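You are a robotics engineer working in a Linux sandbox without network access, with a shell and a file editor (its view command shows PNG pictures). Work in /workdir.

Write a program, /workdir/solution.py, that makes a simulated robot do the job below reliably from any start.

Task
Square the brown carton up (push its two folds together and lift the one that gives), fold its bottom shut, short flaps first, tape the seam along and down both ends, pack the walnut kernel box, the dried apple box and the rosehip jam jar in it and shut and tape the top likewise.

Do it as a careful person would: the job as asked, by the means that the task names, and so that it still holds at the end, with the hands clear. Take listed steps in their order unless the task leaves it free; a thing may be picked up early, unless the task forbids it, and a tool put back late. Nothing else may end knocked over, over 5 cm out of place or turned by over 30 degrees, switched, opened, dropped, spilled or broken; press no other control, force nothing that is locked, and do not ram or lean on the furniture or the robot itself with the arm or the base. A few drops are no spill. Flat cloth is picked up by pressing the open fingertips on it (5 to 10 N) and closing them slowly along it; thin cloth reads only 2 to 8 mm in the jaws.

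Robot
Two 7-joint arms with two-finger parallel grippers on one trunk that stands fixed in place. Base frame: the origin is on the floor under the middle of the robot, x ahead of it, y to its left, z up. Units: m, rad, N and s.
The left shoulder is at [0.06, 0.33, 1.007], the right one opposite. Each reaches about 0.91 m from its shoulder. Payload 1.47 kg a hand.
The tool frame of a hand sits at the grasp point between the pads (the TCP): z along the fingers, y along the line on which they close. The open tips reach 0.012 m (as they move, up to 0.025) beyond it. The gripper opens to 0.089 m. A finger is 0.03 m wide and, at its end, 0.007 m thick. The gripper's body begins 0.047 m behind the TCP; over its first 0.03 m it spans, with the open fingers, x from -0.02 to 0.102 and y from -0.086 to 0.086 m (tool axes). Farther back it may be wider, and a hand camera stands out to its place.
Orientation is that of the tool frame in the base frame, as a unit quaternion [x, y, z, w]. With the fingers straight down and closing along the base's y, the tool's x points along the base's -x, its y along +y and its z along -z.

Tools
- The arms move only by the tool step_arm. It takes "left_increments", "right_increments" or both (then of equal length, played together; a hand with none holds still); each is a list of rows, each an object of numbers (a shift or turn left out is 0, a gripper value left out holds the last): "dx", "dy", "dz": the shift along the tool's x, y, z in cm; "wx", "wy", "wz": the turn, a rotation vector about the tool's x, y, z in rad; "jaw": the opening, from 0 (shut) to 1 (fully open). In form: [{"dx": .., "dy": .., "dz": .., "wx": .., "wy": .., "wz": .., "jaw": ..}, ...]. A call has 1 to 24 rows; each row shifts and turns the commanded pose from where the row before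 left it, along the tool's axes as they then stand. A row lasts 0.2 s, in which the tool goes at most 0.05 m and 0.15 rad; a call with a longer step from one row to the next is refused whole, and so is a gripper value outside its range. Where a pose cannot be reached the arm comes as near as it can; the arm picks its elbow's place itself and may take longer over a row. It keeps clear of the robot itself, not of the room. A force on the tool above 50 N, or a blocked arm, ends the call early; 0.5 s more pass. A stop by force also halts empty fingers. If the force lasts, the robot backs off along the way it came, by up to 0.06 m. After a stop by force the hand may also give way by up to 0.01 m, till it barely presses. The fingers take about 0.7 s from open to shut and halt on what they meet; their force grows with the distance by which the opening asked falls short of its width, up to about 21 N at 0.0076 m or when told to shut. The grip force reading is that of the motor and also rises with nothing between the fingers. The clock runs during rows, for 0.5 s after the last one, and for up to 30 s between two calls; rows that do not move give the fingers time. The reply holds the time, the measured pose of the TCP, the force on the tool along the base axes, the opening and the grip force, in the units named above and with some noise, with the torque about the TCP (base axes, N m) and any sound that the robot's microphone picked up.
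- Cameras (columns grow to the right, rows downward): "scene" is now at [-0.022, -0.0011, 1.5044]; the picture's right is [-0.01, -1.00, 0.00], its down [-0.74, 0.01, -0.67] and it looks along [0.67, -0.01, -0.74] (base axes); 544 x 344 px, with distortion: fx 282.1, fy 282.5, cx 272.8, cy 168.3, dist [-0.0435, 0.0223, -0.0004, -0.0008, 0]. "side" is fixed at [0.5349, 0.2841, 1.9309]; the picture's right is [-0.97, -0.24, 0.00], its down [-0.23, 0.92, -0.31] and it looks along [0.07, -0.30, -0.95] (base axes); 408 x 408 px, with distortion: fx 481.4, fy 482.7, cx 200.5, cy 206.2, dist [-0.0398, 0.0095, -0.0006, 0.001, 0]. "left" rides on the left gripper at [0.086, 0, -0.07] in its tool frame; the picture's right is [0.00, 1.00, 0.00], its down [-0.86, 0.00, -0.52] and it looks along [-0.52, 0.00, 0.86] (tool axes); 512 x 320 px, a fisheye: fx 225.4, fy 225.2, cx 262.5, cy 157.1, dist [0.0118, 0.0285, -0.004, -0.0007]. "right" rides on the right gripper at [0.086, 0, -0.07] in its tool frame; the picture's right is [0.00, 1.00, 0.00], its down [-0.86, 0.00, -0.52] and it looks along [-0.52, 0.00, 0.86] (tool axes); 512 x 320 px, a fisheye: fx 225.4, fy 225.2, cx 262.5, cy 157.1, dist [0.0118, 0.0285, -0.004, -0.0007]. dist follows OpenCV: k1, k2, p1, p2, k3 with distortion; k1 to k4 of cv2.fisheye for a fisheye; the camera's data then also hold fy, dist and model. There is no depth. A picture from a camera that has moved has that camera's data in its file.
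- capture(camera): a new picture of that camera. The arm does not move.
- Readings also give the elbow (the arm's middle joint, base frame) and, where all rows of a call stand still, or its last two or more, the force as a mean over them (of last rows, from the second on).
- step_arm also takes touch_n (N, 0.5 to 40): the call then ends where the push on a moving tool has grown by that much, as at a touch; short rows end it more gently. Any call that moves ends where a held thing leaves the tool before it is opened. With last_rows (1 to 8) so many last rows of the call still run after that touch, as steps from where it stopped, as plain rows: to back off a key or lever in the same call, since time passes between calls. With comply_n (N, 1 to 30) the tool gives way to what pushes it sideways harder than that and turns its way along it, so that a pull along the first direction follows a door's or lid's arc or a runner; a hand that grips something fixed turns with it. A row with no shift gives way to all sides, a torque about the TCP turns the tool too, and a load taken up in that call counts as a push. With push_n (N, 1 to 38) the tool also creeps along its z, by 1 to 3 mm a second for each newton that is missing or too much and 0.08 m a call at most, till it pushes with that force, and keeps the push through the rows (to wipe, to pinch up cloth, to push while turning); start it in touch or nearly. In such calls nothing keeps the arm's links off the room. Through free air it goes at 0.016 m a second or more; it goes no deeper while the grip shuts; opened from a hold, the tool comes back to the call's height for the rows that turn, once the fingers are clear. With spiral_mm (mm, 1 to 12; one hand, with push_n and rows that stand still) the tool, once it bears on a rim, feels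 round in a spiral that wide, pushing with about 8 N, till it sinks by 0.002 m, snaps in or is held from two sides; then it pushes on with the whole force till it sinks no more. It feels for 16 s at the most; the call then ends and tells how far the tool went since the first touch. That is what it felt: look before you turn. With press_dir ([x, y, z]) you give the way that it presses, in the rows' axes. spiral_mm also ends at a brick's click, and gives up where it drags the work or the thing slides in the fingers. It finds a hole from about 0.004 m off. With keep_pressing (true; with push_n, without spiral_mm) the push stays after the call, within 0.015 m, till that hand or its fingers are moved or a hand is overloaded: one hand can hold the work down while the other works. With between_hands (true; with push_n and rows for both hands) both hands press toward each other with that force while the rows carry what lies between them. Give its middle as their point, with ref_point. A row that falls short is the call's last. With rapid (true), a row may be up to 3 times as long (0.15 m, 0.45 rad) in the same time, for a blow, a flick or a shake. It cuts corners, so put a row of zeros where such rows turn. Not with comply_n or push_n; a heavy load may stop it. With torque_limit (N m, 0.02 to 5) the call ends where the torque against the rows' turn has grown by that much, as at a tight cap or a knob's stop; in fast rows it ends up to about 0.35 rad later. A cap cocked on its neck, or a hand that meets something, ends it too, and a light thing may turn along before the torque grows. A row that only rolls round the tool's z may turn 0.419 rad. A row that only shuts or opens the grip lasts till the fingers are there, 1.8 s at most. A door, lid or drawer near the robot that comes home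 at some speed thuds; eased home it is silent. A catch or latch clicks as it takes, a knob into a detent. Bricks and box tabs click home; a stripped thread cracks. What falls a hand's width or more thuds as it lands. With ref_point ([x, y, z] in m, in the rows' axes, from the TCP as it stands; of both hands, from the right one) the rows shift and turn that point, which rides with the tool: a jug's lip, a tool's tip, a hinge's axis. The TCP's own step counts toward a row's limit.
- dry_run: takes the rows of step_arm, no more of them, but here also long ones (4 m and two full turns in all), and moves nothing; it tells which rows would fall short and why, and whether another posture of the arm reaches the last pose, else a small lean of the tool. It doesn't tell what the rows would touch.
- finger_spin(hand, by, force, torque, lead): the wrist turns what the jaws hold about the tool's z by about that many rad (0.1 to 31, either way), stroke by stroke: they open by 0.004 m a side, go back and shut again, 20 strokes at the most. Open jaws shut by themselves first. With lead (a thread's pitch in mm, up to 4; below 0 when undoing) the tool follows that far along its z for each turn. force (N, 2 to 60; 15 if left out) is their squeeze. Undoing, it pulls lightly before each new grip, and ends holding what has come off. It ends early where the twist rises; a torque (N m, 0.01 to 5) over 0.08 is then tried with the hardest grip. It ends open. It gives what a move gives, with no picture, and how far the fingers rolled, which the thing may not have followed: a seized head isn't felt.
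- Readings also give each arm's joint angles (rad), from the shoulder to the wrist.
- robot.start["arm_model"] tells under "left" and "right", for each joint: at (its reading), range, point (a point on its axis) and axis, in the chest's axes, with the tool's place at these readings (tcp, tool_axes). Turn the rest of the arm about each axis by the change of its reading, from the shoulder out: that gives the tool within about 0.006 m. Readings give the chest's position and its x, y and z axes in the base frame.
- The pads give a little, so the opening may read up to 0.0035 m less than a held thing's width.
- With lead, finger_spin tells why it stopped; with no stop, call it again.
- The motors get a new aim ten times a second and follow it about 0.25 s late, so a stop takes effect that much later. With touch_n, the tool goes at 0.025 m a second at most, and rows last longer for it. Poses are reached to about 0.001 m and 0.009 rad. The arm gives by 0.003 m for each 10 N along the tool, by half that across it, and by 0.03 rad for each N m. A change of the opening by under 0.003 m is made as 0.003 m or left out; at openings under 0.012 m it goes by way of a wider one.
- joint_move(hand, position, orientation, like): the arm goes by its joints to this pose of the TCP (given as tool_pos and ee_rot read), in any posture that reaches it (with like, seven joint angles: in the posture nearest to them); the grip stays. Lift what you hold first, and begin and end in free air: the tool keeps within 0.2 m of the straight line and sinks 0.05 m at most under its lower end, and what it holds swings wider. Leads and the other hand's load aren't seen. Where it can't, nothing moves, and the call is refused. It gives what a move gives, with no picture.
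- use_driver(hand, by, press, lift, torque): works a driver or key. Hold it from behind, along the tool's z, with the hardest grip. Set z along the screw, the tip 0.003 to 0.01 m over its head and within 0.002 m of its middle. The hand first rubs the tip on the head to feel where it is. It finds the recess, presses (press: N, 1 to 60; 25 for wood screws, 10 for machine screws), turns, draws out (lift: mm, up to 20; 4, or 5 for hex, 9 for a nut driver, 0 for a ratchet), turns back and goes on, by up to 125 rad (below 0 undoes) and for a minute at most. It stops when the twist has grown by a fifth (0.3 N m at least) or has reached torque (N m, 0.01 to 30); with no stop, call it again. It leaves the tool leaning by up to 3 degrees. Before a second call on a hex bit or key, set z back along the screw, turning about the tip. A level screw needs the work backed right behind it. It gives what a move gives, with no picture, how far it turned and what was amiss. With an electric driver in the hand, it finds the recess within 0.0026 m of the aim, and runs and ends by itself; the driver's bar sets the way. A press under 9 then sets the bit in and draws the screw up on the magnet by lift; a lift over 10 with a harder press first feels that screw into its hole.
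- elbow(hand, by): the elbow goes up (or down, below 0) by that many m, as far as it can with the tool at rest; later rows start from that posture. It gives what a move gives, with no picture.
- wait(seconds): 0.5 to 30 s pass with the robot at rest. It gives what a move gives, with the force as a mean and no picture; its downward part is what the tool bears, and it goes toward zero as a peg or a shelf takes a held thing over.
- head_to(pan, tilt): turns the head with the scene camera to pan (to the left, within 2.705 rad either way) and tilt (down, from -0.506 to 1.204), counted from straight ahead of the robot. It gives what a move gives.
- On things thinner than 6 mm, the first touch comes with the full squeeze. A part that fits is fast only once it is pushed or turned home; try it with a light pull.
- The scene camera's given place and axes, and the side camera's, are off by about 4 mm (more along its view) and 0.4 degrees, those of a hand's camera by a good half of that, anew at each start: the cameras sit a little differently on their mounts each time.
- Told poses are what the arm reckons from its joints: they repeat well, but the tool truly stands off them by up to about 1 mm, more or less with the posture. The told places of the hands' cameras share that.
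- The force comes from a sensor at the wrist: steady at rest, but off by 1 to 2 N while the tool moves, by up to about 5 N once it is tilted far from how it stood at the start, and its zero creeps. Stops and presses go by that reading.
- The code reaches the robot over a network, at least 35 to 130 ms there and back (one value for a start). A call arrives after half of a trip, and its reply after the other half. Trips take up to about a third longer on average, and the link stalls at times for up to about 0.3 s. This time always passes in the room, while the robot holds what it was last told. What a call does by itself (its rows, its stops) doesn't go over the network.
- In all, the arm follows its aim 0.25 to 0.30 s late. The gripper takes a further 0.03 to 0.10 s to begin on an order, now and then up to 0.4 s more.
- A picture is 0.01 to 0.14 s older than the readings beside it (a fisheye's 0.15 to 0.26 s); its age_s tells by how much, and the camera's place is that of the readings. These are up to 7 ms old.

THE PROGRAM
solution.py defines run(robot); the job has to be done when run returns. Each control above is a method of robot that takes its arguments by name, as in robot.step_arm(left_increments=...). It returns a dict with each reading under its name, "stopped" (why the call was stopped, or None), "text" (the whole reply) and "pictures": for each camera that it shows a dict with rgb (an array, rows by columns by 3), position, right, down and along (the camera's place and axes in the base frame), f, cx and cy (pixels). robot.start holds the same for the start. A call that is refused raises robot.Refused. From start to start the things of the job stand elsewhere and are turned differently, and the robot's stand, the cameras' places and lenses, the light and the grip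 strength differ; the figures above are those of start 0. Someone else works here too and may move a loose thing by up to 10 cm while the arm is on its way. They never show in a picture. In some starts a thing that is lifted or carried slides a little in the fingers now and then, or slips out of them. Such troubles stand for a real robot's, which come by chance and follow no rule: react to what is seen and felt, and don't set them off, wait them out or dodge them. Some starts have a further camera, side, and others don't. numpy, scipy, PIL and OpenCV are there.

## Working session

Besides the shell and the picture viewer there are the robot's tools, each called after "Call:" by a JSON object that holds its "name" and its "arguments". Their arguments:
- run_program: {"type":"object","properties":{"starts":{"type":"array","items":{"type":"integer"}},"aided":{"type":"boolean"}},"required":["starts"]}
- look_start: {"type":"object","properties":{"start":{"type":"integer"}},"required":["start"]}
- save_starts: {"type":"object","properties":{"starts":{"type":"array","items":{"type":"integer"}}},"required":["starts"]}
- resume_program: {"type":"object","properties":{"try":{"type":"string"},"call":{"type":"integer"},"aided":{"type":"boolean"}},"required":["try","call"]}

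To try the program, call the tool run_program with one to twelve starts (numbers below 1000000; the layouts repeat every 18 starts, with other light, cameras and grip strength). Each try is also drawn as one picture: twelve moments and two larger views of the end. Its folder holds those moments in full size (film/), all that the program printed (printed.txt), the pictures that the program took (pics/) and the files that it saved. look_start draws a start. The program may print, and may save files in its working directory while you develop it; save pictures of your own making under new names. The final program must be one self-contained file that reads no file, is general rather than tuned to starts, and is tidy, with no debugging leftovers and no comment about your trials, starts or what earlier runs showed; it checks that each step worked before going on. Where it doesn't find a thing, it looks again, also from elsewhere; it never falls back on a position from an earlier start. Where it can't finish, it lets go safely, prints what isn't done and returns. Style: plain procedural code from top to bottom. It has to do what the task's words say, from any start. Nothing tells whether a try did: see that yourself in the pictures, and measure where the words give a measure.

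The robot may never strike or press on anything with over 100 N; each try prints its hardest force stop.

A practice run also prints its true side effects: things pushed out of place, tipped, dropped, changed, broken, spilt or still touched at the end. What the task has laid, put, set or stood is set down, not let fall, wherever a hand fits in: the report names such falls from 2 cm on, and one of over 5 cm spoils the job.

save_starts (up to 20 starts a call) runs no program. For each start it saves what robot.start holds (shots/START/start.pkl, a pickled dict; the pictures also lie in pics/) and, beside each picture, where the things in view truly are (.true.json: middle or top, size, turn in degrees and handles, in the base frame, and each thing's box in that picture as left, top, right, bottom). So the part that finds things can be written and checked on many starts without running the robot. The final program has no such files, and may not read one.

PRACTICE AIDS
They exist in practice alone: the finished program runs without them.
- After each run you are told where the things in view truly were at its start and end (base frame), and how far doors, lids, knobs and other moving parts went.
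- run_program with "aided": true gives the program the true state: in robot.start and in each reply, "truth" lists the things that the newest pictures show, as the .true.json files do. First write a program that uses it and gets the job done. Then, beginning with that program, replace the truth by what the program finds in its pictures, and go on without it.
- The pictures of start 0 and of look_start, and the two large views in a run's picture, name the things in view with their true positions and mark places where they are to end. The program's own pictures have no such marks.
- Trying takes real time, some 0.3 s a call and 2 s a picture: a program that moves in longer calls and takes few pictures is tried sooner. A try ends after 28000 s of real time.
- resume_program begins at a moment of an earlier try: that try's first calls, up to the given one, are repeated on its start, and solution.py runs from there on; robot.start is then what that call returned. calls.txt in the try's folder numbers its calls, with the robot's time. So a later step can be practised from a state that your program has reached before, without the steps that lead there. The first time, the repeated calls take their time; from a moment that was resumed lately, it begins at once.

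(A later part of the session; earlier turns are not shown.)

```bash
cd /workdir; sed -n 1,470p src/c_job.py
```

```text
# ---------------------------------------------------------------- squaring the carton

def fold_arc(angle):
    """The way from the lower crease of the right wall to its upper one."""
    return WALL_SPAN * (Z * sin(angle) - Y * cos(angle))


def leaning(fold, angle):
    """The pose in which the right fingertips hold the right wall at an angle to the table."""
    lean, over = np.interp(angle, [30, 100], [0, 22]), np.interp(angle, [80, 110], [0, 1])
    point = fold - LENGTH * Y - 0.008 * X + (0.007 * over - 0.004) * Z + fold_arc(angle) * (1 - 0.09 * over)
    return placed(point - 0.003 * (Y * sin(angle) + Z * cos(angle)),
                  tool(-Z * cos(lean) + Y * sin(lean) + 0.15 * X, X), vec(0, -0.006, 0.025))


def draw_aside(ey):
    """From its left fold, draws the flat carton a little away from the goods under the left fingertips."""
    go('left', [shifted(aim['left'], 0.015 * Z), shifted(aim['left'], 0.015 * Z - 0.05 * ey)], step=0.02)
    feel('left', -0.025 * Z, 3)
    go('left', [shifted(aim['left'], -0.003 * Z), shifted(aim['left'], -0.003 * Z - 0.025 * ey)], step=0.005, rest=2)
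    note('drawn', force_on('left'))
    shift('left', 0.02 * Z)


def push_folds(place, heading):
    """Pushes the two folds together and lifts the right one.

    On the way the carton is turned square to the table and slid clear of the goods.
    """
    ex, ey = axes(heading)
    fold = place + (LENGTH / 2 - 0.001) * ey
    middle = fold - (LENGTH + WALL_SPAN) / 2 * ey
    end = middle + (LENGTH + WALL_SPAN) / 2 * Y
    room = min([seen[name][0][1] - 0.045 - end[1] for name in GOODS if abs(seen[name][0][0] - end[0]) < 0.17], default=1)
    slide = vec(0.65 - end[0], -np.clip(0.125 - room, 0, 0.07), 0)

    def carried(pose, part=1):
        swing = turn(Z, -heading * part)
        return middle + swing @ (pose[0] - middle) + slide * part, swing @ pose[1]

    left_spot, right_spot = vec(-0.008, 0.006, 0.025), vec(-0.008, -0.006, 0.025)
    left = placed(fold - 0.015 * ex + 0.005 * ey, tool(-Z - 0.16 * ey + 0.27 * ex, ex), left_spot)
    right = placed(fold - 0.015 * ex - (LENGTH + WALL_SPAN + 0.012) * ey,
                   tool(-Z - 0.09 * ey + 0.18 * ex, ex), right_spot)
    leant = tool(-Z - 0.7 * Y + 0.2 * X, X)
    enter('left', [shifted(left, 0.2 * Z - 0.04 * ex), left, carried(left), (carried(left)[0], leant)])
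    enter('right', [shifted(right, 0.2 * Z - 0.04 * ex), right, leaning(end + slide, 85), leaning(end + slide, 135)])
    move([shifted(left, 0.1 * Z), shifted(left, 0.02 * Z)], [shifted(right, 0.1 * Z), shifted(right, 0.02 * Z)],
         left_jaw=0, right_jaw=0, rest=1)
    correction = confirm(CARTON, lying_shape(2), *HANDS)[0] - place
    move(shifted(aim['left'], correction), shifted(aim['right'], correction))
    for _ in range(2):
        if feel('left', (TABLE - 0.005 - tip_of('left')[2]) * Z) and tip_of('left')[2] < TABLE + 0.0055:
            break
    else:
        if room < 0.06:
            draw_aside(ey)
        raise GiveUp('the left fingertips did not get down beside the fold')
    quiet('left tip', tip_of('left'))
    if feel('right', -0.0135 * Z) or not feel('right', 0.04 * ey, 4):
        raise GiveUp('the right fingertips did not find the fold')
    left, right = aim['left'], aim['right']

    def squeezed(angle, squeeze):
        part = np.clip((angle - 14) / 38, 0, 1)
        lift = turn(Z, heading) @ (fold_arc(angle) - fold_arc(2))
        return carried(shifted(left, -squeeze / 2 * ey), part), carried(shifted(right, lift + squeeze / 2 * ey), part)

    stages = [squeezed(*stage) for stage in ((3, 0.012), (5, 0.024), (8, 0.032), (14, 0.03), (22, 0.018),
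                                             (32, 0.01), (42, 0.007), (52, 0.005))]
    move([stage[0] for stage in stages], [stage[1] for stage in stages], step=0.006, rest=3)
    if not 2 < (force_on('left') - force_on('right'))[1] / 2 < 14:
        raise GiveUp('the fold did not give')
    go('left', placed(aim['left'][0] + aim['left'][1] @ left_spot + 0.004 * Z, leant, left_spot))
    go('right', [squeezed(angle, 0.004)[1] for angle in (62, 72, 80, 85)], step=0.01, rest=1)
    go('right', [squeezed(angle, 0.004)[1] for angle in (70, 55)], step=0.015)
    go('right', [shifted(aim['right'], fold_arc(angle) - fold_arc(55) - 0.002 * Y) for angle in (40, 25)], step=0.015)
    position, rotation = pose_of('left')
    move(shifted(aim['left'], 0.02 * Y + 0.1 * Z), shifted(aim['right'], -0.015 * Y))
    rise('left')
    seen[CARTON] = vec(end[0] + slide[0] + correction[0], (position + rotation @ left_spot)[1] - LENGTH / 2, TABLE), 0


def overbend_walls(place, angle):
    """Pins the lowest flap and leans the walls from their angle far past square, so that they spring back to it."""
    fold = place + LENGTH / 2 * Y
    pin = placed(fold - 0.125 * Y - (HEIGHT / 2 + FLAP - 0.015) * X + 0.009 * Z,
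                 tool(pointing(-15, 28), Z), vec(-0.015, 0, 0.025))
    before = shifted(pin, -0.04 * X)
    way = [shifted(before, 0.2 * Z + 0.06 * Y), shifted(before, 0.05 * Z), before]
    enter('left', way + [pin])
    go('left', way, jaw=0.012)
    go('left', pin, step=0.02)
    if not feel('left', -0.02 * Z, 3):
        raise GiveUp('the lowest flap was not found')
    pinning = shifted(aim['left'], -0.009 * Z - 0.004 * X)
    go('right', shifted(leaning(fold, angle - 3), -0.014 * Y))
    go('left', pinning, step=0.01, rest=3)
    zero = force_on('right')
    if not feel('right', 0.035 * Y, 3):
        raise GiveUp('the upper fold was not found')
    found = aim['right'][0] - leaning(fold, angle)[0] + 0.003 * Y
    go('right', [shifted(leaning(fold, angle), found * max(0, 1.3 - angle / 80))
                 for angle in range(angle + 4, 131, 10)], step=0.015, rest=3)
    for angle in range(133, 146, 3):
        go('right', leaning(fold, angle), rest=3)
        if np.linalg.norm(force_on('right') - zero) > 10:
            break
    go('right', [leaning(fold, angle) for angle in range(130, 59, -10)], step=0.02)
    shift('right', -0.03 * Y + 0.06 * Z)
    go('left', [shifted(pin, 0.004 * Z), before], step=0.02)
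    go('left', [shifted(before, -0.03 * X), shifted(before, -0.03 * X + 0.25 * Z + 0.06 * Y)])
    park('right')


def square_up():
    """Makes the flat carton a square tube, and checks that it stays one."""
    push_folds(*find(CARTON, lying_shape(2), 'right'))
    overbend_walls(seen[CARTON][0], 26)
    pictures = look('left')
    if not sight(CARTON, lying_shape(85), pictures):
        raise GiveUp('the carton did not stay square')


def stand_carton():
    """Takes the lying tube by its uppermost flap and stands it, bottom up, at the work spot."""
    place, heading = seen[CARTON]
    spot, spot_heading = SPOT, SPOT_HEADING
    ex, ey = axes(heading)
    middle = place + 0.0745 * Z - 0.006 * ey
    reach, along = HEIGHT / 2 + FLAP - 0.008, 0.04
    edge = middle + WIDTH / 2 * Z - reach * ex + along * ey
    end = spot + WIDTH / 2 * axes(spot_heading)[0] + along * axes(spot_heading)[1]
    paths = []
    for slant in (-15, -30, -42):
        pinch = edge, tool(pointing(heading + slant), -ey)
        path = [shifted(backed(pinch, 0.07), 0.17 * Z), backed(pinch, 0.07), pinch]
        for part in np.linspace(0, 1, 7):
            position = edge + (end - edge) * part ** 2
            position[2] = TABLE + 0.025 + (reach + HEIGHT / 2 + FLAP) * sin(90 * part) + WIDTH * cos(90 * part)
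            path.append((position, turn(Z, (spot_heading - heading) * part ** 2) @ turn(ey, 90 * part) @ pinch[1]))
        paths.append(path)
    path = paths[enter('left', *paths)]
    go('left', path[1], jaw=0.04)
    confirm(CARTON, lying_shape(85), 'left')
    go('left', path[2], step=0.02)
    take('left', CARTON, 0.002, 0.007)
    go('left', path[3:], step=0.02, swing=0.09)
    shift('left', -0.012 * Z, rest=2)
    feel('left', -0.025 * Z, 1.5)
    grip('left', 0.035)
    go('left', backed(aim['left'], 0.07))
    rise('left')
    seen[CARTON] = SPOT, SPOT_HEADING
    if not sight(CARTON, standing_shape(BOTTOM_UP), look('left')):
        raise GiveUp('the carton does not stand')


# ---------------------------------------------------------------- folding the flaps

def flap_point(hinge, inward, angle, radius):
    """A point on a flap's outer face and that face's normal. The angle counts inward from upright."""
    normal = Z * sin(angle) - inward * cos(angle)
    return hinge + radius * (inward * sin(angle) + Z * cos(angle)) + 0.0015 * normal, normal


def pushing(top, heading, side, angle):
    """The pose in which a hand holds its short flap at an angle; side is 1 for the left, -1 for the right."""
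    ex, ey = axes(heading)
    rotation = tool(pointing(heading - 90, np.interp(angle, [30, 100, 114], [3, 19, 31])), Z) if side > 0 \
        else tool(-Z + np.interp(angle, [-22, 0], [0, 0.12]) * ey + np.interp(angle, [20, 70], [0.35, 0.12]) * ex, ex)
    return tip_on(*flap_point(top + side * LENGTH / 2 * ey - 0.004 * Z, -side * ey, angle, 0.056), rotation)


def twisting(top, heading, angle, along=0.083):
    """The pose in which the left hand has the end of the near long flap between its fingers."""
    ex, ey = axes(heading)
    outward = ex * sin(angle) + Z * cos(angle)
    return top - WIDTH / 2 * ex + 0.056 * outward + along * ey, tool(-ey, outward)


def drawing(top, heading, angle):
    """The pose in which the right fingertips hold the far long flap at an angle."""
    ex, ey = axes(heading)
    lean = np.interp(angle, [0, 80], [16, 0])
    point, normal = flap_point(top + WIDTH / 2 * ex, -ex, angle, np.interp(angle, [40, 90], [0.058, 0.052]))
    return tip_on(point, normal, tool(-Z * cos(lean) + ex * sin(lean) + 0.1 * ey, ex))


def closing(top, heading, angle):
    """The pose in which the nearer of the parted left fingertips holds the near long flap at an angle."""
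    ex, ey = axes(heading)
    point, _ = flap_point(top - WIDTH / 2 * ex + 0.065 * ey, ex, angle, 0.057)
    return placed(point + 0.0145 * ex, tool(pointing(heading - 90, 15 * sin(angle)), Z), vec(-0.015, 0, 0.0245))


def steadying(top, heading):
    """The pose in which the left fingertips hold the shut carton beside the seam."""
    ex, ey = axes(heading)
    return placed(top + 0.054 * ex + 0.02 * ey + 0.002 * Z, tool(pointing(heading - 130, 18), Z), vec(-0.015, 0, 0.025))


def reach_flaps(top, heading):
    """Brings both hands over the carton, in postures for all that follows until the tape is on."""
    ex, ey = axes(heading)
    enter('left', [shifted(pushing(top, heading, 1, -22), 0.12 * Z + 0.03 * ey), pushing(top, heading, 1, 114),
                   twisting(top, heading, 0, 0.138), twisting(top, heading, 62), closing(top, heading, 90),
                   steadying(top, heading)])
    enter('right', [shifted(pushing(top, heading, -1, -22), 0.09 * Z - 0.03 * ex), pushing(top, heading, -1, 0),
                    pushing(top, heading, -1, 114), drawing(top, heading, -25), drawing(top, heading, 90)])


def fold_short_flaps(top, heading):
    """Pushes both short flaps in at once, a little past level."""
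    def both(*angles):
        return [[pushing(top, heading, side, angle) for angle in angles] for side in (1, -1)]

    move(*[[shifted(path[0], 0.05 * Z)] + path for path in both(-22)], left_jaw=0, right_jaw=0)
    move(*both(-15, 0, 15, 30, 45, 60, 75, 90, 100, 114), step=0.015, rest=4)
    pushes = [force_on(hand) for hand in HANDS]
    move(*both(100, 85, 65, 50), step=0.02)
    move(shifted(aim['left'], 0.03 * Z + 0.08 * axes(heading)[1]), shifted(aim['right'], 0.04 * Z), rest=4)
    quiet('short', [push - force_on(hand) for hand, push in zip(HANDS, pushes)])
    if any(np.linalg.norm(push - force_on(hand)) < 1 for hand, push in zip(HANDS, pushes)):
        raise GiveUp('a short flap was not felt')


def fold_long_flaps(top, heading, near_angle):
    """Draws the carton back to the work spot by the near long flap, and folds both long flaps over the short ones.

    Ends with the left fingertips holding the seam.
    """
    holding = SPOT + (top[2] - TABLE + 0.01) * Z + 0.028 * axes(SPOT_HEADING)[0], tool(-Z, axes(SPOT_HEADING)[0])
    move(twisting(top, heading, near_angle, 0.138), shifted(holding, 0.085 * Z - 0.015 * X),
         left_jaw=0.04, right_jaw=FULL_JAW, rest=2)
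    go('left', twisting(top, heading, near_angle), step=0.02)
    take('left', CARTON, 0.002, 0.007)
    seen[CARTON] = SPOT, SPOT_HEADING
    top, heading = top_of(top[2] - TABLE)
    go('left', twisting(top, heading, near_angle), step=0.005, swing=0.03, rest=1)
    go('right', [shifted(holding, 0.06 * Z), holding], step=0.015)
    go('left', [twisting(top, heading, angle) for angle in np.linspace(near_angle, 62, 9)], step=0.02, swing=0.08)
    shift('right', 0.085 * Z)
    go('right', [shifted(drawing(top, heading, -25), 0.04 * Z), drawing(top, heading, -25)], jaw=0, step=0.025)
    go('right', [drawing(top, heading, angle) for angle in range(-15, 91, 15)], step=0.015)
    shift('right', -0.002 * Z)
    go('left', [twisting(top, heading, angle) for angle in (50, 36)], step=0.01)
    grip('left', 0.022)
    go('left', closing(top, heading, 25), step=0.02)
    zero = steady_force('left')
    go('left', [closing(top, heading, angle) for angle in (30, 45, 60, 75, 90, 96)], step=0.015, rest=3)
    if not press('left', -Z, 13, zero):
        raise GiveUp('the long flaps are not held down')
    shift('right', 0.08 * Z)
    go('right', shifted(aim['right'], 0.08 * Z - 0.1 * Y - 0.05 * X))


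def top_of(height):
    return seen[CARTON][0] + height * Z, seen[CARTON][1]


def shut_flaps(height, near_angle):
    """Shuts the upper end, short flaps first, and keeps it shut with the left hand."""
    reach_flaps(*top_of(height))
    confirm(CARTON, standing_shape(height, (near_angle, 0, 0, 0)), *HANDS)
    fold_short_flaps(*top_of(height))
    if not sight(CARTON, standing_shape(height, (near_angle, 0, 56, 56)), look(*HANDS)):
        raise GiveUp('the carton with its short flaps folded was not seen')
    fold_long_flaps(*top_of(height), near_angle)
    if not sight(CARTON, standing_shape(height, (90, 90, 90, 90)), look(*HANDS), 0.03):
        raise GiveUp('the long flaps are not shut')


# ---------------------------------------------------------------- taping

def over_gun(hold):
    return [shifted(hold, 0.14 * Z - 0.02 * X), shifted(hold, 0.06 * Z), hold]


def tipped(middle, heading, pitch, slide=0):
    """The right hand's pose when it has tipped the tape gun, which lay with its middle here, up on its front end."""
    toe = np.r_[middle[:2], TABLE + np.interp(pitch, [45, 62], [0, 0.002])] + (TOE[0] - GUN_MIDDLE) * pointing(heading)
    position, rotation = placed(toe, tool(-Z, pointing(heading)) @ turn(Y, -pitch), TOE + slide * X)
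    return position, rotation @ turn(Y, np.interp(pitch, [10, 45], [LYING_TILT, GUN_TILT]))


def raising(handle, heading, slide=0):
    """The way on which the tape gun is slid to its spot, turned toward the robot and tipped up until it nearly hangs.

    Held out level, it would sag in the fingers.
    """
    middle, heading = handle + GUN_MIDDLE * pointing(heading), wrap(heading)
    turning = [(heading, 2)] + [(h, 2) for h in range(150, -31, -30)] + [(-60, 5), (-90, 10), (-115, 18)]
    stages = [stage for stage in turning if stage[0] <= heading] + [(-130, 30), (-135, 41), (-135, 52), (-135, 62)]
    return [tipped(middle, heading, pitch, slide) for pitch in (0, 2)] \
        + [tipped(GUN_SPOT, *stage, slide) for stage in stages]


def rolled_over(hold, heading):
    """The way on which the hand rolls the upturned tape gun on to its edge, over its roll and the end of its handle."""
    ahead, aside = axes(heading)
    pivot = np.r_[hold[0][:2], TABLE] - 0.075 * ahead - 0.014 * aside
    swings = [turn(pointing(heading - 22), angle) for angle in np.linspace(0, 70, 5)]
    return [(pivot + swing @ (hold[0] - pivot), swing @ hold[1]) for swing in swings]


def fetch_gun(rest):
    """Slides the tape gun to its spot and turns it away from the robot. If it is upside down, rolls it on to its edge.

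    The fingers slant as far as the arm's reach asks.
    """
    handle, heading = seen[GUN]
    outward, ahead = heading_of(handle - arms['right']['points'][1]), pointing(heading)
    spot, goal = (GUN_SPOT, 0) if rest == 'flat' else (RIGHTING_SPOT, -60)
    for part, lean in [(part, lean) for part in (1, 0.6, 0.3, 0) for lean in (0, 20, 40)]:
        fingers = pointing(outward, 90 - lean)
        clear_of_roll = fingers if rest == 'flat' else fingers + max(0, 0.55 - fingers @ ahead) * ahead
        behind = GUN_MIDDLE + 0.03 + 0.045 * max(0, -fingers @ ahead) * (rest == 'on edge')
        offset = (TOE[2] + 0.01 * sin(lean)) * Z - behind * ahead
        swings = [turn(Z, by) for by in np.linspace(0, wrap(goal - heading) * part, 6)]
        ways = [over_gun((np.r_[handle[:2], TABLE] + GUN_MIDDLE * ahead + offset, rotation))
                + [(spot + swing @ offset, swing @ rotation) for swing in swings]
                for rotation in (tool(clear_of_roll, ahead), tool(fingers, -ahead)) if rotation[2, 0] > -0.2]
        rolls = rest == 'upside down' and part == 1 and not lean
        if rolls:
            ways = [way + rolled_over(way[-1], goal) for way in ways]
        ways = [way + [backed(way[-1], 0.06)] for way in ways]
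        if plan('right', ways)[0] > 0.2:
            break
    note('fetch', rest, part, lean)
    way = ways[enter('right', *ways)]
    go('right', way[1], jaw=0.055)
    if rest == 'flat':
        confirm(GUN, gun_shape(), 'right')
    go('right', way[2], step=0.015)
    take('right', GUN, 0.018, 0.044)
    go('right', way[3:-1], step=0.015, swing=0.09, rest=1)
    grip('right', 0.06)
    heading += wrap(goal - heading) * part
    seen[GUN] = spot + TOE[2] * Z - GUN_MIDDLE * pointing(heading) - 0.08 * rolls * axes(heading)[1], heading
    go('right', way[-1], step=0.008)
    rise('right', 1.04)


def tip_gun_over(rest):
    """Tips the tape gun, which stands on edge, on to its plate with the fingertips against its roll."""
    handle, heading = seen[GUN]
    (ahead, aside), (roll, pitch, _) = axes(heading), TOPPLED[rest]
    point = np.r_[handle[:2], TABLE + 0.088] + (turn(Y, -pitch) @ turn(X, roll) @ (HUB * (1, -1, -1)))[0] * ahead
    outward = heading_of(point - arms['right']['points'][1])
    for lean in (0, 20, 40):
        pose = placed(point, tool(pointing(outward, 90 - lean), pointing(outward)))
        way = [shifted(pose, left * aside + up * Z)
               for left, up in ((0.075, 0.16), (0.075, 0), (0.04, 0), (0.003, 0.015), (-0.04, 0.015), (-0.03, 0.1))]
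        if plan('right', [way])[0] > 0.2:
            break
    enter('right', way)
    grip('right', 0)
    go('right', way[1], step=0.02)
    go('right', way[2:], step=0.008)
    seen[GUN] = handle - 0.06 * aside, heading
    rise('right', 1.04)


def take_gun():
    """Takes the tape gun by its handle once it lies flat, and notes how it shows in the hand's camera when it sits right."""
    for _ in range(8):
        rest = find_gun()
        way = raising(*seen[GUN])
        way = over_gun(way[0]) + way
        if rest == 'flat' and plan('right', [way])[0] > 0.2:
            break
        borrowed.setdefault('place', seen[GUN])
        has_room = np.linalg.norm((seen[GUN][0] + GUN_MIDDLE * pointing(seen[GUN][1]) - RIGHTING_SPOT)[:2]) < 0.05
        if rest == 'handle up' or rest == 'on edge' and has_room:
            tip_gun_over(rest)
        else:
            fetch_gun(rest)
    else:
        raise GiveUp('the tape gun cannot be got at')
    enter('right', way)
    go('right', way[1], jaw=0.045)
    place = confirm(GUN, gun_shape(), 'right')
    go('right', raising(*place)[0], step=0.02)
    take('right', GUN, 0.018, 0.026)
    borrowed.setdefault('place', place)
    borrowed['seat'] = gun_in_hand()


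def gun_seat(most_slide):
    """Where the roller is from the grasp point, and by what angle the fingers lean against the gun."""
    slide, tilt = gun_in_hand()
    slide, tilt = (slide - borrowed['seat'][0]) * (1, 0, 1), LYING_TILT + tilt - borrowed['seat'][1]
    if np.linalg.norm(slide) > most_slide or abs(tilt - GUN_TILT) > 9:
        raise GiveUp('the tape gun does not sit right in the hand')
    return ROLLER + slide, tilt


def lay_gun_back():
    """Brings the tape gun back to where it lay, from the hand or from where it has slipped to."""
    if not borrowed:
        return
    handle, heading = borrowed['place']
    if 'right' in laden:
        hanging = raising(handle, heading)[-1]
        over = shifted(hanging, max(0.09, aim['right'][0][2] - hanging[0][2]) * Z)
        swing_to('right', solve('right', over, TAPING_POSTURE, 60, 42)[0])
        go('right', shifted(hanging, 0.09 * Z), rest=1)
        feel('right', -0.105 * Z, 3)
        quiet('felt', aim['right'][0][2] - hanging[0][2])
        way = raising(handle, heading, (aim['right'][0][2] - hanging[0][2] + 0.003) / sin(62))[::-1]
    else:
        take_gun()
        way = raising(*seen[GUN])[:2] + [tipped(GUN_SPOT, h, 2) for h in np.linspace(wrap(seen[GUN][1]), heading, 6)] \
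            + raising(handle, heading)[1::-1]
    go('right', way, step=0.02, swing=0.1, rest=2)
    quiet('laid', force_on('right'))
    grip('right', 0.045)
    shift('right', 0.15 * Z)
    seen[GUN] = handle, heading
    confirm(GUN, gun_shape(), 'right')
    borrowed.clear()


def rolling(top, heading, roller, tilt, along, height, facing, slope, force):
    """The pose that presses the roller on the carton's outline with a force.

    The outline faces 0 on the right wall, 90 on top and 180 on the left wall. The slope is that of the handle.
    """
    ex, ey = axes(heading)
    normal = Z * sin(facing) - ey * cos(facing)
    position, rotation = placed(top + along * ey + height * Z + ROLLER_RADIUS * normal,
                                tool(ex, -ey * cos(slope) - Z * sin(slope)), roller)
    lever = unit(rotation @ roller)
    lengthwise = lever * (lever @ normal)
    return position - force * (0.0007 * lengthwise + 0.0022 * (normal - lengthwise)), rotation @ turn(Y, tilt)


def hold_down(top, heading):
    """Presses the left fingertips on the shut carton, beside the tape gun's way."""
    aside = steadying(top, heading)
    go('left', shifted(aside, 0.012 * Z), step=0.02, jaw=0)
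    zero = steady_force('left')
    go('left', shifted(aside, -0.008 * Z), step=0.005, rest=3)
    if not press('left', -Z, 15, zero):
        raise GiveUp('the carton is not held down')


def tape_seam(top, heading):
    """Rolls the tape up the right wall, along the seam and down the left wall, and cuts it. Tells the gun's way out."""
    ey = axes(heading)[1]
    end, face, tail = LENGTH / 2 + 0.002, 0.002, -0.057
    top, level, roller, tilt = top.copy(), top[2], ROLLER, GUN_TILT

    def poses(*places):
        return [rolling(top, heading, roller, tilt, *place) for place in places]

    def bear(place, step=0.006):
        """Rolls to a place and sets the push there. A push that twists the gun in the jaws is as hard as it can be."""
        normal = Z * sin(place[2]) - ey * cos(place[2])
        for _ in range(6):
            go('right', poses(place), step=step, rest=3)
            missing = place[4] - (force_on('right') - zero) @ normal
            quiet('bear', place, force_on('right') - zero, reading('right', 'width'))
            if abs(missing) < 0.15 * place[4] or 0 < missing and reading('right', 'width') > width + 0.0015:
                return
            top[:] -= normal * np.clip(0.0012 * missing * (0.5 if place[2] == 90 else 1), -0.004, 0.004)
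        raise GiveUp('the roller does not bear on the carton')
```

```bash
cd /workdir; sed -n 470,940p src/c_job.py; cat src/dbg.py
```

```text
        raise GiveUp('the roller does not bear on the carton')

    def slid():
        """Whether the gun has slid since it was last looked at. If so, its new seat counts from now on."""
        nonlocal roller, tilt
        seat = gun_seat(0.04)
        if np.linalg.norm(seat[0] - roller) < 0.005:
            return False
        roller, tilt = seat
        return True

    entry, start = (-end - 0.07, tail + 0.02, 0, 104, 0), (-end - 0.02, tail, 0, 114, 0)
    go('right', poses(entry), step=0.03)
    swing_to('right', solve('right', poses(entry)[0], TAPING_POSTURE, 60, 42)[0])
    roller, tilt = gun_seat(0.014)
    go('right', poses(start), step=0.02, rest=3)
    zero, width = steady_force('right'), reading('right', 'width')
    heard.clear()
    for push in (5.5, 6.5):
        for height in (tail, -0.036, -0.015):
            bear((-end, height, 0, 114, push))
        if 'rip' in heard:
            break
        go('right', poses((-end - 0.02, -0.015, 0, 114, 0), start), step=0.01)
    else:
        raise GiveUp('the tape did not take hold')
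    if slid():
        bear((-end, -0.015, 0, 114, 5.5))
    go('right', poses((-end, -0.003, 10, 112, 4), (-end, face, 30, 98, 1.5), (-end, face + 0.004, 55, 85, 0),
                      (-0.098, face + 0.007, 90, 80, 0), (-0.093, face + 0.005, 90, 80, 0)), step=0.003, swing=0.06, rest=2)
    quiet('corner', force_on('right') - zero, reading('right', 'width'))
    for along, slope in ((-0.092, 80), (-0.045, 85), (-0.005, 90)):
        bear((along, face, 90, slope, 9), 0.008)
    shift('left', 0.025 * Z, step=0.02)
    go('left', shifted(steadying(top, heading), 0.015 * Z + 0.02 * ey), step=0.02, jaw=0)
    hold_down(top, heading)
    for along, slope in ((0.04, 80), (0.085, 60)):
        bear((along, face, 90, slope, 8), 0.008)
    if slid():
        top[2] = level
        bear((0.085, face, 90, 60, 8))
    go('right', poses((end, face, 90, 55, 6.5), (end + 0.004, face, 125, 48, 4), (end + 0.006, face, 160, 38, 2),
                      (end + 0.008, -0.004, 180, 32, 0), (end + 0.012, -0.012, 180, 32, 0)), step=0.005, rest=4)
    quiet('corner', force_on('right') - zero, reading('right', 'width'))
    zero = force_on('right')
    heard.clear()
    for height in (-0.012, -0.035, tail):
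        bear((end, height, 180, 32, 5.5))
    go('right', poses((end + 0.008, tail, 180, 32, 0)), step=0.006)
    cutting = (0.014, 44), (0.03, 60), (0.06, 70), (0.105, 70)
    go('right', poses(*[(end + away, tail, 180, slope, 0) for away, slope in cutting]), step=0.012, rest=1)
    go('left', [shifted(aim['left'], 0.04 * Z), shifted(aim['left'], 0.13 * Z + 0.15 * Y)])
    return poses((end + 0.06, 0.03, 180, 75, 0), (end - 0.02, 0.05, 180, 75, 0))


def well_taped(height):
    """Looks whether the tape lies along the seam and down both ends."""
    top, heading = top_of(height)
    ex, ey = axes(heading)
    enter('right', [(top - 0.11 * ey + 0.09 * Z, tool(-Z + 0.2 * X, -ey))])
    go('right', aim['right'], jaw=FULL_JAW, rest=3)
    enter('left', [(top + 0.2 * ey + 0.06 * Z, tool(pointing(heading - 90, 15), Z))])
    go('left', aim['left'], jaw=FULL_JAW, rest=3)
    pictures = look(*HANDS)
    sight(CARTON, taped_shape(height), pictures, 0.03)
    top, heading = top_of(height)
    ex, ey = axes(heading)
    spots = vec((0.01, 0), (0.045, 0), (0.08, 0), (0.102, 0.014), (0.102, 0.024), (0.102, 0.034))
    return all(taped(picture, top + spots @ vec(outward, -Z), ex) for picture, outward in zip(pictures, (ey, -ey)))


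def hold_again(height):
    aside = steadying(*top_of(height))
    enter('left', [shifted(aside, 0.1 * Z + 0.08 * Y), aside])
    sight(CARTON, taped_shape(height), look('left'))
    hold_down(*top_of(height))


def run_tape(height, again):
    if 'right' in laden:
        lay_gun_back()
    take_gun()
    way = raising(*seen[GUN])
    go('right', way + [shifted(way[-1], 0.015 * Z)], step=0.02, swing=0.1)
    gun_seat(0.014)
    sight(CARTON, taped_shape(height) if again else standing_shape(height, (90, 90, 90, 90)), look('left'), 0.03)
    return tape_seam(*top_of(height))


def tape(height):
    """Tapes the seam that the left hand holds shut, and once more if the tape has a gap."""
    for again in (False, True, True):
        way_out = attempt(['right'], run_tape, height, again)
        try:
            go('right', way_out)
        except GiveUp:
            withdraw('right')
        attempt(['right'], lay_gun_back)
        if attempt(HANDS, well_taped, height):
            return
        print('Taping again, because the tape has a gap.')
        rise('right')
        attempt(['left'], hold_again, height)
    raise GiveUp('the tape does not lie along the seam and down both ends')


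# ---------------------------------------------------------------- turning the carton over

def turn_over():
    """Takes the carton between the hands by its ends and rolls it over on the right fingertips, on to the work spot."""
    place, heading = seen[CARTON]
    spot, spot_heading = SPOT, SPOT_HEADING
    depth, opening = 0.05, 0.07
    start, high, end = place + (BOTTOM_UP - depth) * Z, spot + 0.165 * Z, spot + (depth - 0.002) * Z

    def left(middle, heading, away, angle):
        ey = axes(heading)[1]
        return placed(middle + (LENGTH / 2 + away) * ey, tool(-ey, turn(ey, angle) @ Z), tip_reach(opening) * Z)

    def right(middle, heading, away, down):
        ey = axes(heading)[1]
        return placed(middle - (LENGTH / 2 + away) * ey, tool(pointing(heading, down) + 0.565 * ey, -ey), TIP - 0.015 * X)

    squeeze = -0.0005
    ways = [[left(start + 0.15 * Z, heading, 0.04, way)] + [left(start, heading, away, way) for away in (0.025, squeeze)]
            + [left(high, spot_heading, squeeze, way * part) for part in (1, 0.75, 0.5, 0.25, 0)]
            + [left(end, spot_heading, squeeze, 0)] for way in (180, -180)]
    lefts = ways[enter('left', *ways)]
    ways = [[right(start + 0.13 * Z - 0.05 * axes(heading)[0], heading, 0.025, down), right(start, heading, 0.025, down),
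             right(start, heading, squeeze, down)] + [right(high, spot_heading, squeeze, down)] * 5
            + [right(end, spot_heading, squeeze, down)] for down in (47, 33)]
    rights = ways[enter('right', *ways)]
    move(lefts[1], rights[1], left_jaw=opening, right_jaw=0, rest=3)
    confirm(CARTON, taped_shape(BOTTOM_UP), *HANDS)
    zero = force_on('right')
    move(lefts[2], rights[2], step=0.005, rest=3)
    quiet('squeeze', force_on('right') - zero)
    ey = axes(heading)[1]
    for _ in range(5):
        missing = 5 + (force_on('right') - zero) @ ey
        if missing < 1:
            break
        rights = [shifted(pose, 0.001 * missing * ey) for pose in rights]
        go('right', rights[2], step=0.003, rest=3)
        quiet('squeeze', force_on('right') - zero)
    else:
        raise GiveUp('the carton is not between the hands')
    laden.update(left=CARTON, right=CARTON)
    move(lefts[3:8], rights[3:8], step=0.015, swing=0.1)
    move(lefts[8], rights[8], step=0.012, rest=2)
    laden.clear()
    ey = axes(spot_heading)[1]
    move(shifted(lefts[8], 0.02 * ey), shifted(rights[8], -0.03 * ey), step=0.01)
    move(shifted(lefts[8], 0.03 * ey + 0.22 * Z), shifted(rights[8], -0.03 * ey - 0.06 * axes(spot_heading)[0] + 0.2 * Z))
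    seen[CARTON] = SPOT, SPOT_HEADING
    if not sight(CARTON, standing_shape(UPRIGHT), look(*HANDS)):
        raise GiveUp('the carton does not stand upright')


# ---------------------------------------------------------------- packing

def splaying(top, heading, angle):
    """The pose in which the right hand has the edge of the near long flap between its fingers."""
    ex, ey = axes(heading)
    outward = ex * sin(angle) + Z * cos(angle)
    return top - WIDTH / 2 * ex + 0.062 * outward - 0.045 * ey, tool(-outward, -ey)


def hold_open(top, heading):
    """Takes the near long flap, slides the carton toward the left arm and bends that flap outward for good.

    Meanwhile the left hand keeps the carton from tipping by the far flap.
    """
    ex, ey = axes(heading)
    pinch, slid = splaying(top, heading, 0), top + PACKING_SLIDE * ey
    bending = [shifted(splaying(slid, heading, angle), -0.002 * Z) for angle in np.linspace(0, SPLAY_MOST, 10)]
    stays = [(slid + WIDTH / 2 * ex + 0.05 * ey + 0.064 * Z, tool(-Z - 0.2 * ey, side * ey)) for side in (1, -1)]
    stay = stays[enter('left', *[[shifted(stay, 0.12 * Z + 0.03 * ey), stay] for stay in stays])]
    enter('right', [shifted(pinch, 0.12 * Z), pinch] + bending)
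    move(aim['left'], shifted(pinch, 0.045 * Z), left_jaw=0.045, right_jaw=0.04, rest=1)
    confirm(CARTON, standing_shape(UPRIGHT), *HANDS)
    go('right', pinch, step=0.015)
    take('right', CARTON, 0.002, 0.007)
    go('right', shifted(splaying(slid, heading, 0), 0.001 * Z), step=0.01)
    go('left', [shifted(stay, 0.05 * Z), stay], step=0.02)
    take('left', CARTON, 0.002, 0.007)
    go('right', bending, step=0.008, swing=0.08, rest=2)
    go('right', shifted(splaying(slid, heading, SPLAY), -0.003 * Z), step=0.008, swing=0.08, rest=2)
    grip('left', 0.03)
    shift('left', 0.12 * Z)
    seen[CARTON] = slid - UPRIGHT * Z, heading
    confirm(CARTON, standing_shape(UPRIGHT, (SPLAY, 0, 0, 0)), 'left')
    return slid, heading


def let_flap_go(top, heading):
    """Eases the flap back to where it rests, slides the carton back and lets go."""
    ey = axes(heading)[1]
    go('right', splaying(top, heading, SPLAY_REST), step=0.01, swing=0.06)
    shift('right', -PACKING_SLIDE * ey, step=0.008, rest=2)
    seen[CARTON] = top - UPRIGHT * Z - PACKING_SLIDE * ey, heading
    grip('right', 0.03)
    go('right', backed(aim['right'], 0.06), step=0.02)
    rise('right')


def inside(along, height, opening):
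    """The pose of the left hand with its fingertips at a height over the carton's bottom."""
    floor, heading = top_of(FLOOR)
    ex, ey = axes(heading)
    point = floor + along * ey - 0.004 * ex
    lean = np.clip((np.linalg.norm((point - arms['left']['points'][1])[:2]) - 0.682) / 0.31, 0, 0.5)
    return placed(point + height * Z, tool(-Z * np.sqrt(1 - lean ** 2) - ey * lean, -ex), tip_reach(opening) * Z)


def way_in(along, height, opening):
    over = shifted(inside(along, 0.23, opening), 0.04 * axes(seen[CARTON][1])[1])
    return [over, inside(along, 0.12, opening), inside(along, height, opening)]


def pinches(name, place, heading, most_lean):
    """Ways down to one of the goods for the left hand, as nearly upright as the arm allows; none if it is too far off."""
    outward = place - arms['left']['points'][1]
    headings = [heading] if GOODS[name][0] > GOODS[name][1] else heading_of(outward) + vec(0, 45, -45)
    for pitch, roll, skew in ((0, 0, 0), (0, 6, 0), (7, 6, 0), (14, 0, 0), (14, 10, 0), (14, 12, 12), (22, 12, 12)):
        ways = []
        for heading in headings:
            off = wrap(heading_of(outward) - heading, 180)
            ahead, aside = axes(heading_of(outward) - off + np.clip(off, -skew, skew))
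            fingers = (ahead * sin(pitch) - Z * cos(pitch)) * cos(roll) + aside * np.sign(off) * sin(roll)
            for side in (1, -1):
                rotation = tool(fingers, side * (ahead * cos(pitch) + Z * sin(pitch)))
                pose = placed(place + (GOODS[name][2] - PINCH) * Z, rotation, tip_reach(GOODS[name][1]) * Z)
                ways.append([shifted(pose, 0.2 * Z - 0.03 * unit(outward)), shifted(pose, 0.06 * Z), pose])
        if pitch <= most_lean and plan('left', ways)[0] > 0.2:
            quiet('pinch', name, pitch, roll, skew)
            return ways
    return []


def room_wanted(name, others):
    """The shift that would leave room for a finger between a box and the other goods."""
    place, heading = seen[name]
    ahead, aside = axes(heading)
    pictures = look('left') if others else []
    for other in others:
        sight(other, good_shape(other), pictures)
        points = seen[other][0] + good_shape(other)['lines'].mean(1) @ turn(Z, seen[other][1]).T - place
        beside = min(points[np.abs(points @ ahead) < 0.03] @ aside, key=abs, default=1)
        gap = abs(beside) - GOODS[name][1] / 2
        quiet('gap', other, gap)
        if gap < 0.028:
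            return -np.sign(beside) * (0.043 - gap) * aside
    return 0 * aside


def slanted_way(name, by, height, spot):
    """Begins the way on which the left hand brings a spot of its fingers to one of the goods and draws that along.

    The fingers slant as far as the arm's reach asks. Tells their pose at the thing.
    """
    place = seen[name][0]
    outward = heading_of(place - arms['left']['points'][1])
    for lean in (15, 30, 45):
        pose = placed(place + height * Z, tool(pointing(outward, 90 - lean), Z), spot)
        way = [shifted(pose, 0.2 * Z - 0.04 * pointing(outward)), shifted(pose, 0.06 * Z), pose, shifted(pose, by)]
        if plan('left', [way])[0] > 0.2:
            break
    enter('left', way)
    go('left', way[1], jaw=FULL_JAW)
    return shifted(pose, confirm(name, good_shape(name), 'left')[0] - place)


def drag(name, by):
    """Draws one of the goods along: the jar between the fingers, a box under the shut fingertips."""
    if name == JAR:
        if not pinch(name, slanted_way(name, by, GOODS[name][2] - 0.018, 0.012 * Z)):
            raise GiveUp('the fingers did not get round the ' + name)
        go('left', [shifted(aim['left'], 0.005 * Z), shifted(aim['left'], by + 0.005 * Z)], step=0.01, rest=2)
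        feel('left', -0.007 * Z)
        grip('left', FULL_JAW)
    else:
        touch = shifted(slanted_way(name, by, GOODS[name][2], TIP - 0.015 * X), -0.008 * unit(by))
        grip('left', 0)
        go('left', shifted(touch, 0.012 * Z), step=0.015)
        if not feel('left', -0.026 * Z, 3):
            raise GiveUp('the top of the %s was not felt' % name)
        go('left', [shifted(aim['left'], -0.003 * Z), shifted(aim['left'], by - 0.003 * Z)], step=0.006, rest=2)
    note('dragged', name, by, force_on('left'))
    seen[name] = seen[name][0] + by, seen[name][1]
    withdraw('left')


def pinch(name, pose):
    """Lowers the open fingers round one of the goods and takes it, which turns it square to them.

    False if they meet something on their way. The jaws tell if a box has come to lie on its side.
    """
    length, width, height = GOODS[name]
    if feel('left', pose[0] - aim['left'][0]) and aim['left'][0][2] > pose[0][2] + 0.005:
        note('blocked', aim['left'][0] - pose[0])
        return False
    take('left', name, min(width, height) - 0.007, max(width, height) + 0.005)
    if name != JAR and abs(reading('left', 'width') - height) < abs(reading('left', 'width') - width):
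        GOODS[name] = length, height, width
        raise GiveUp('the %s lies on its side' % name)
    place, heading = seen[name]
    seen[name] = place, heading + wrap(heading_of(pose[1][:, 1]) + 90 - heading, 180)
    confirm(name, good_shape(name), 'left')
    return True


def lift_good(name, ways):
    """Lifts one of the goods on the easiest of these ways. False if the fingers find no room round it."""
    place, heading = seen[name]
    way = ways[enter('left', *ways)]
    go('left', way[1], jaw=GOODS[name][1] + 0.02)
    now, new_heading = confirm(name, good_shape(name), 'left')
    swing = turn(Z, new_heading - heading)
    way = [(now + swing @ (position - place), swing @ rotation) for position, rotation in way]
    go('left', way[1], step=0.015)
    taken = pinch(name, way[2])
    go('left', way[1::-1], step=0.025)
    return taken


def pick_up(name, others, free_spot):
    """Lifts one of the goods by its top. If it is too far off or too close to another, draws it clear first."""
    for _ in range(4):
        place, heading = find(name, good_shape(name), 'left')
        ways = pinches(name, place, heading, 14 if np.linalg.norm(free_spot - place) > 0.04 else 22)
        by = room_wanted(name, others) if ways else free_spot - place
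        if not by.any():
            if lift_good(name, ways):
                return
            if not others:
                break
            by = 0.045 * pointing(heading) * np.sign((arms['left']['points'][1] - place) @ pointing(heading))
        drag(name, by)
    raise GiveUp('the %s cannot be got at' % name)


def set_down(name, along):
    """Sets the held thing on the carton's bottom. Close over it, the hand may move aside against a short flap."""
    width, height = GOODS[name][1:]
    entry, zero = min(along, 0.01), force_on('left')
    go('left', way_in(entry, height + 0.012, width)[1:], step=0.015)
    go('left', inside(along, height + 0.012, width), step=0.006, rest=2)
    quiet('aside', force_on('left'))
    if np.abs(force_on('left') - zero).max() > 6 or not feel('left', -0.04 * Z, 2.5):
        raise GiveUp('the %s did not come to rest on the bottom' % name)
    quiet('rest', name, pose_of('left')[0][2] - inside(along, height - PINCH, width)[0][2], force_on('left'))
    grip('left', width + 0.009)
    floor, heading = top_of(FLOOR)
    seen[name] = floor + along * axes(heading)[1], heading
    go('left', [inside(along, height + 0.012, width)] + way_in(entry, height + 0.02, width)[::-1], step=0.02)


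def along_carton(name):
    """How far to the left of the carton's middle a thing was seen last; None if that was outside it."""
    ahead, along = np.array(axes(seen[CARTON][1])) @ (seen[name][0] - seen[CARTON][0])
    return along if abs(ahead) < WIDTH / 2 and abs(along) < LENGTH / 2 else None


def look_inside(name):
    """Looks into the carton for a thing, and tells how far to the left of the middle it stands."""
    seen[name] = np.r_[seen[name][0][:2], TABLE + FLOOR], seen[name][1]
    if np.linalg.norm(aim['left'][0] - way_in(0, 0, 0)[0][0]) > 0.05:
        enter('left', way_in(0, 0.02, 0))
    go('left', way_in(0, 0, 0)[0], jaw=GOODS[name][1] + 0.018, rest=2)
    pictures = look('left')
    sight(CARTON, standing_shape(UPRIGHT, (SPLAY, 0, 0, 0)), pictures, 0.03)
    if not sight(name, good_shape(name), pictures, 0.08, 90) or along_carton(name) is None:
        park('left')
        sight(name, good_shape(name), look('scene'), 0.3, 90)
        raise GiveUp('the %s is not seen in the carton' % name)
    return along_carton(name)


def push_to_end(name, side):
    """Slides a box along the carton's bottom to an end with the shut fingers."""
    width, height = GOODS[name][1:]
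    floor, heading = top_of(FLOOR)
    ey = axes(heading)[1]
    behind = along_carton(name) - side * (width / 2 + 0.022 - 0.004 * side + 0.015 * abs(sin(seen[name][1] - heading)))
    go('left', way_in(behind, height + 0.015, 0)[1:], jaw=0, step=0.02, rest=2)
    if feel('left', inside(behind, 0.019, 0)[0] - aim['left'][0], 3):
        raise GiveUp('the fingers did not get down beside the ' + name)
    go('left', inside(side * (0.089 - width), 0.019, 0), step=0.003, touch=6, rest=2)
    quiet('pushed', name, force_on('left'), np.array(axes(seen[CARTON][1])) @ (tip_of('left') - seen[CARTON][0]))
    seen[name] = floor + side * (0.096 - width / 2) * ey, heading
    go('left', [backed(shifted(aim['left'], -side * 0.008 * ey), 0.005)] + way_in(0, 0.07, 0)[::-1], step=0.02)


def pack(name, along, others, free_spot):
    """Puts one of the goods into the carton, the jar in the middle and a box at the end to which along points."""
    width, height = GOODS[name][1:]
    side = np.sign(along)
    if along_carton(name) is None:
        pick_up(name, others, free_spot)
        enter('left', way_in(min(along, 0.01), height - PINCH, width))
        set_down(name, along)
    for _ in range(4):
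        now = look_inside(name)
        if not side or side * now > 0.058:
            return
        if side * now > 0.006:
            push_to_end(name, side)
        else:
            way = way_in(now + side * 0.002, height - PINCH - 0.003, width)
            go('left', way[1], jaw=width + 0.014, rest=2)
            if not pinch(name, way[2]):
                raise GiveUp('the fingers did not get round the ' + name)
            set_down(name, along)
    raise GiveUp('the %s did not get to its end of the carton' % name)


def pack_goods():
    free_spot, others = seen['walnut kernel box'][0], list(GOODS)
    top, heading = attempt(HANDS, lambda: hold_open(*top_of(UPRIGHT)))
    for name, along in zip(GOODS, (-0.025, 0.028, 0)):
        others.remove(name)
        attempt(['left'], pack, name, along, others, free_spot)
    let_flap_go(top, heading)


# ---------------------------------------------------------------- the job

def clear_away():
    """Puts back what the hands hold, and takes them clear of the table."""
    for hand in HANDS[::-1]:
        with suppress(GiveUp):
            withdraw(hand)
    with suppress(GiveUp):
        attempt(['right'], lay_gun_back)
    for hand in HANDS:
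        with suppress(GiveUp):
            if hand in laden:
                let_go(hand)
            rise(hand)


def run(robot):
    link.update(robot=robot, reply=robot.start)
    read_arms(robot.start)
    aim.update({hand: pose_of(hand) for hand in HANDS})
    steps = [('finding the things', lambda: attempt(HANDS, survey)),
             ('squaring the carton', lambda: attempt(HANDS, square_up)),
             ('standing it bottom up', lambda: attempt(HANDS, stand_carton)),
             ('shutting the bottom', lambda: attempt(HANDS, shut_flaps, BOTTOM_UP, 0)),
             ('taping the bottom', lambda: tape(BOTTOM_UP)),
             ('turning the carton over', lambda: attempt(HANDS, turn_over)),
             ('packing the goods', pack_goods),
             ('shutting the top', lambda: attempt(HANDS, shut_flaps, UPRIGHT, SPLAY_REST)),
             ('taping the top', lambda: tape(UPRIGHT))]
    for done, (_, step) in enumerate(steps):
        try:
            step()
        except (GiveUp, robot.Refused) as trouble:
            print('Stopping, because %s. Not done: %s.' % (trouble, ', '.join(words for words, _ in steps[done:])))
            break
    else:
        print('The carton is packed and taped.')
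    clear_away()


# ================================================================ DEBUG
import pickle
np.set_printoptions(precision=4, suppress=True, linewidth=200)
TR = {}
def quiet(*a): note(*a, file=open('trace.txt', 'a'))
def note(*a, file=None):
    def f(x):
        if isinstance(x, (np.ndarray, list, tuple)): return '[' + ' '.join(f(y) for y in x) + ']'
        if isinstance(x, (float, np.floating)): return ('%.4f' if abs(x) < 0.1 else '%.3f' if abs(x) < 1.3 else '%.1f') % x
        return str(x)
    print('#%d' % link.get('n', 0), *[f(x) for x in a], file=file)
_call = call
def call(name, **k):
    import traceback
    r = _call(name, **k); link['n'] = link.get('n', 0) + 1
    who = '/'.join('%s:%d' % (f.name, f.lineno) for f in traceback.extract_stack()[:-1] if f.name not in ('call', 'move', 'go', 'shift', 'run', 'swing_to', 'feel', 'grip', 'rise', 'steady_force', 'press', 'enter', '<module>') and 'solution' in f.filename)[-60:]
    known = ('time_s', 'left_', 'right_', 'chest', 'head', 'picture', 'scene', 'side', 'left', 'right:', 'truth')
    odd = [l[:170] for l in r['text'].split('\n') if l and (not l.startswith(known) or 'hand' in l[:12]) and 'heard: rip' not in l and 'heard: snap' not in l and 'allow a turn' not in l and 'as was asked' not in l]
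    if name == 'joint_move' and abs(k['like'][1]) > 0.1 and np.abs(np.array(r[k['hand'] + '_joint angles']) - k['like']).max() > 0.15: quiet('POSTURE %s for %s' % (r[k['hand'] + '_joint angles'], np.round(k['like'], 2)))
    heard = [l for l in r['text'].split('\n') if 'heard' in l]
    if heard: quiet(*heard)
    if name != 'capture':
        big = max(np.linalg.norm(r[h + '_wrist_force']) for h in HANDS)
        if odd or big > 22: note('!!', who, name, *odd, 'F', np.round(r['left_wrist_force']), np.round(r['right_wrist_force']))
        with open('trace.txt', 'a') as o:
            o.write('%d t%.0f %s | %s\n' % (link['n'], r['time_s'], who, ' | '.join('%s F%s w%.4f q%s' % (np.round(r[h + '_tool_pos'], 3).tolist(), r[h + '_wrist_force'], r[h + '_width'], np.round(r[h + '_joint angles'], 1).tolist()) for h in HANDS)))
    for t in r.get('truth', []) if name == 'capture' else []: TR[t['name']] = t
    return r
C = 'brown carton'
DATA = []
def callers():
    import traceback
    return [f.name for f in traceback.extract_stack() if 'solution' in f.filename and f.name not in ('look', 'sight', 'callers', 'run', '<module>', 'attempt', 'whole_job', '<lambda>')]
_look = look
def look(*cams):
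    TR.clear(); pics = _look(*cams)
    DATA.append(dict(tag='/'.join(callers()), n=link['n'], pics={c: {k: v for k, v in p.items() if k not in ('edges', 'paint', 'clear')} for c, p in zip(cams, pics)}, truth=dict(TR), seen=dict(seen), poses={h: pose_of(h) for h in HANDS}, widths={h: reading(h, 'width') for h in HANDS}))
    return pics
def true_place(name, thing):
    T = TR
    if name in GOODS and name in T: return np.array(T[name]['centre']), T[name]['yaw'], 180 if 'box' in name else 1e-6
    if name == GUN and 'blue tape gun' in T:
        g = T['blue tape gun']; u, v = axes(g['yaw']); return np.array(g['centre']) - 0.045 * u - 0.019 * v, g['yaw'], 360
    if name == CARTON and C in T:
        if T[C]['centre'][2] < 0.75: return np.array(T[C]['centre']), T[C]['yaw'] + 90, 180
        if C + ' back wall' in T: return (np.array(T[C]['centre']) + T[C + ' back wall']['centre']) / 2, T[C]['yaw'] + 90, 180
_fit, _sight = fit, sight
def fit(*a):
    link['fit'] = _fit(*a); return link['fit']
def sight(name, thing, *a):
    before = seen[name]; ok = _sight(name, thing, *a); f = link['fit']; t = true_place(name, thing); e = np.zeros(3)
    if t: e = np.r_[1000 * np.array(axes(f[1])) @ (f[0] - t[0]), wrap(f[1] - t[1], t[2])]
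    flaps = ' '.join('%s=%.0f' % (''.join(w[0] for w in n.split()[2:4]), t['now']) for n, t in sorted(TR.items()) if name == CARTON and ('flap' in n or 'left wall' in n) and abs(t['now']) > 2.5)
    moved = np.linalg.norm(f[0] - before[0])
    loud = not ok or (np.abs(e).max() > 9 or moved > 0.03) and 'survey' not in callers()
    (note if loud else quiet)('see' if ok else 'UNSEEN', '/'.join(callers()), name, '(%.3f %.3f %.0f) q%.2f moved %.0f' % (*f[0][:2], f[1], f[2], 1000 * moved), 'err %.0f %.0f %.1f' % tuple(e) if t else '', flaps)
    return ok
def begin(robot):
    link.update(robot=robot, reply=robot.start)
    read_arms(robot.start if 'arm_model' in robot.start else pickle.load(open('/workdir/shots/0/start.pkl', 'rb')))
    aim.update({hand: pose_of(hand) for hand in HANDS})
_run = run
def guarded(f):
    def run(robot):
        begin(robot)
        try: f(robot); note('DONE')
        except GiveUp as e: note('GIVEUP', e)
        finally: pickle.dump(DATA, open('data.pkl', 'wb'))
    return run
def resume(run, n):
    """What was seen up to call n of an earlier try."""
    D = [x for x in pickle.load(open('/workdir/runs/%s/data.pkl' % run, 'rb')) if x['n'] > n]
    seen.update(D[0]['seen'])
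```

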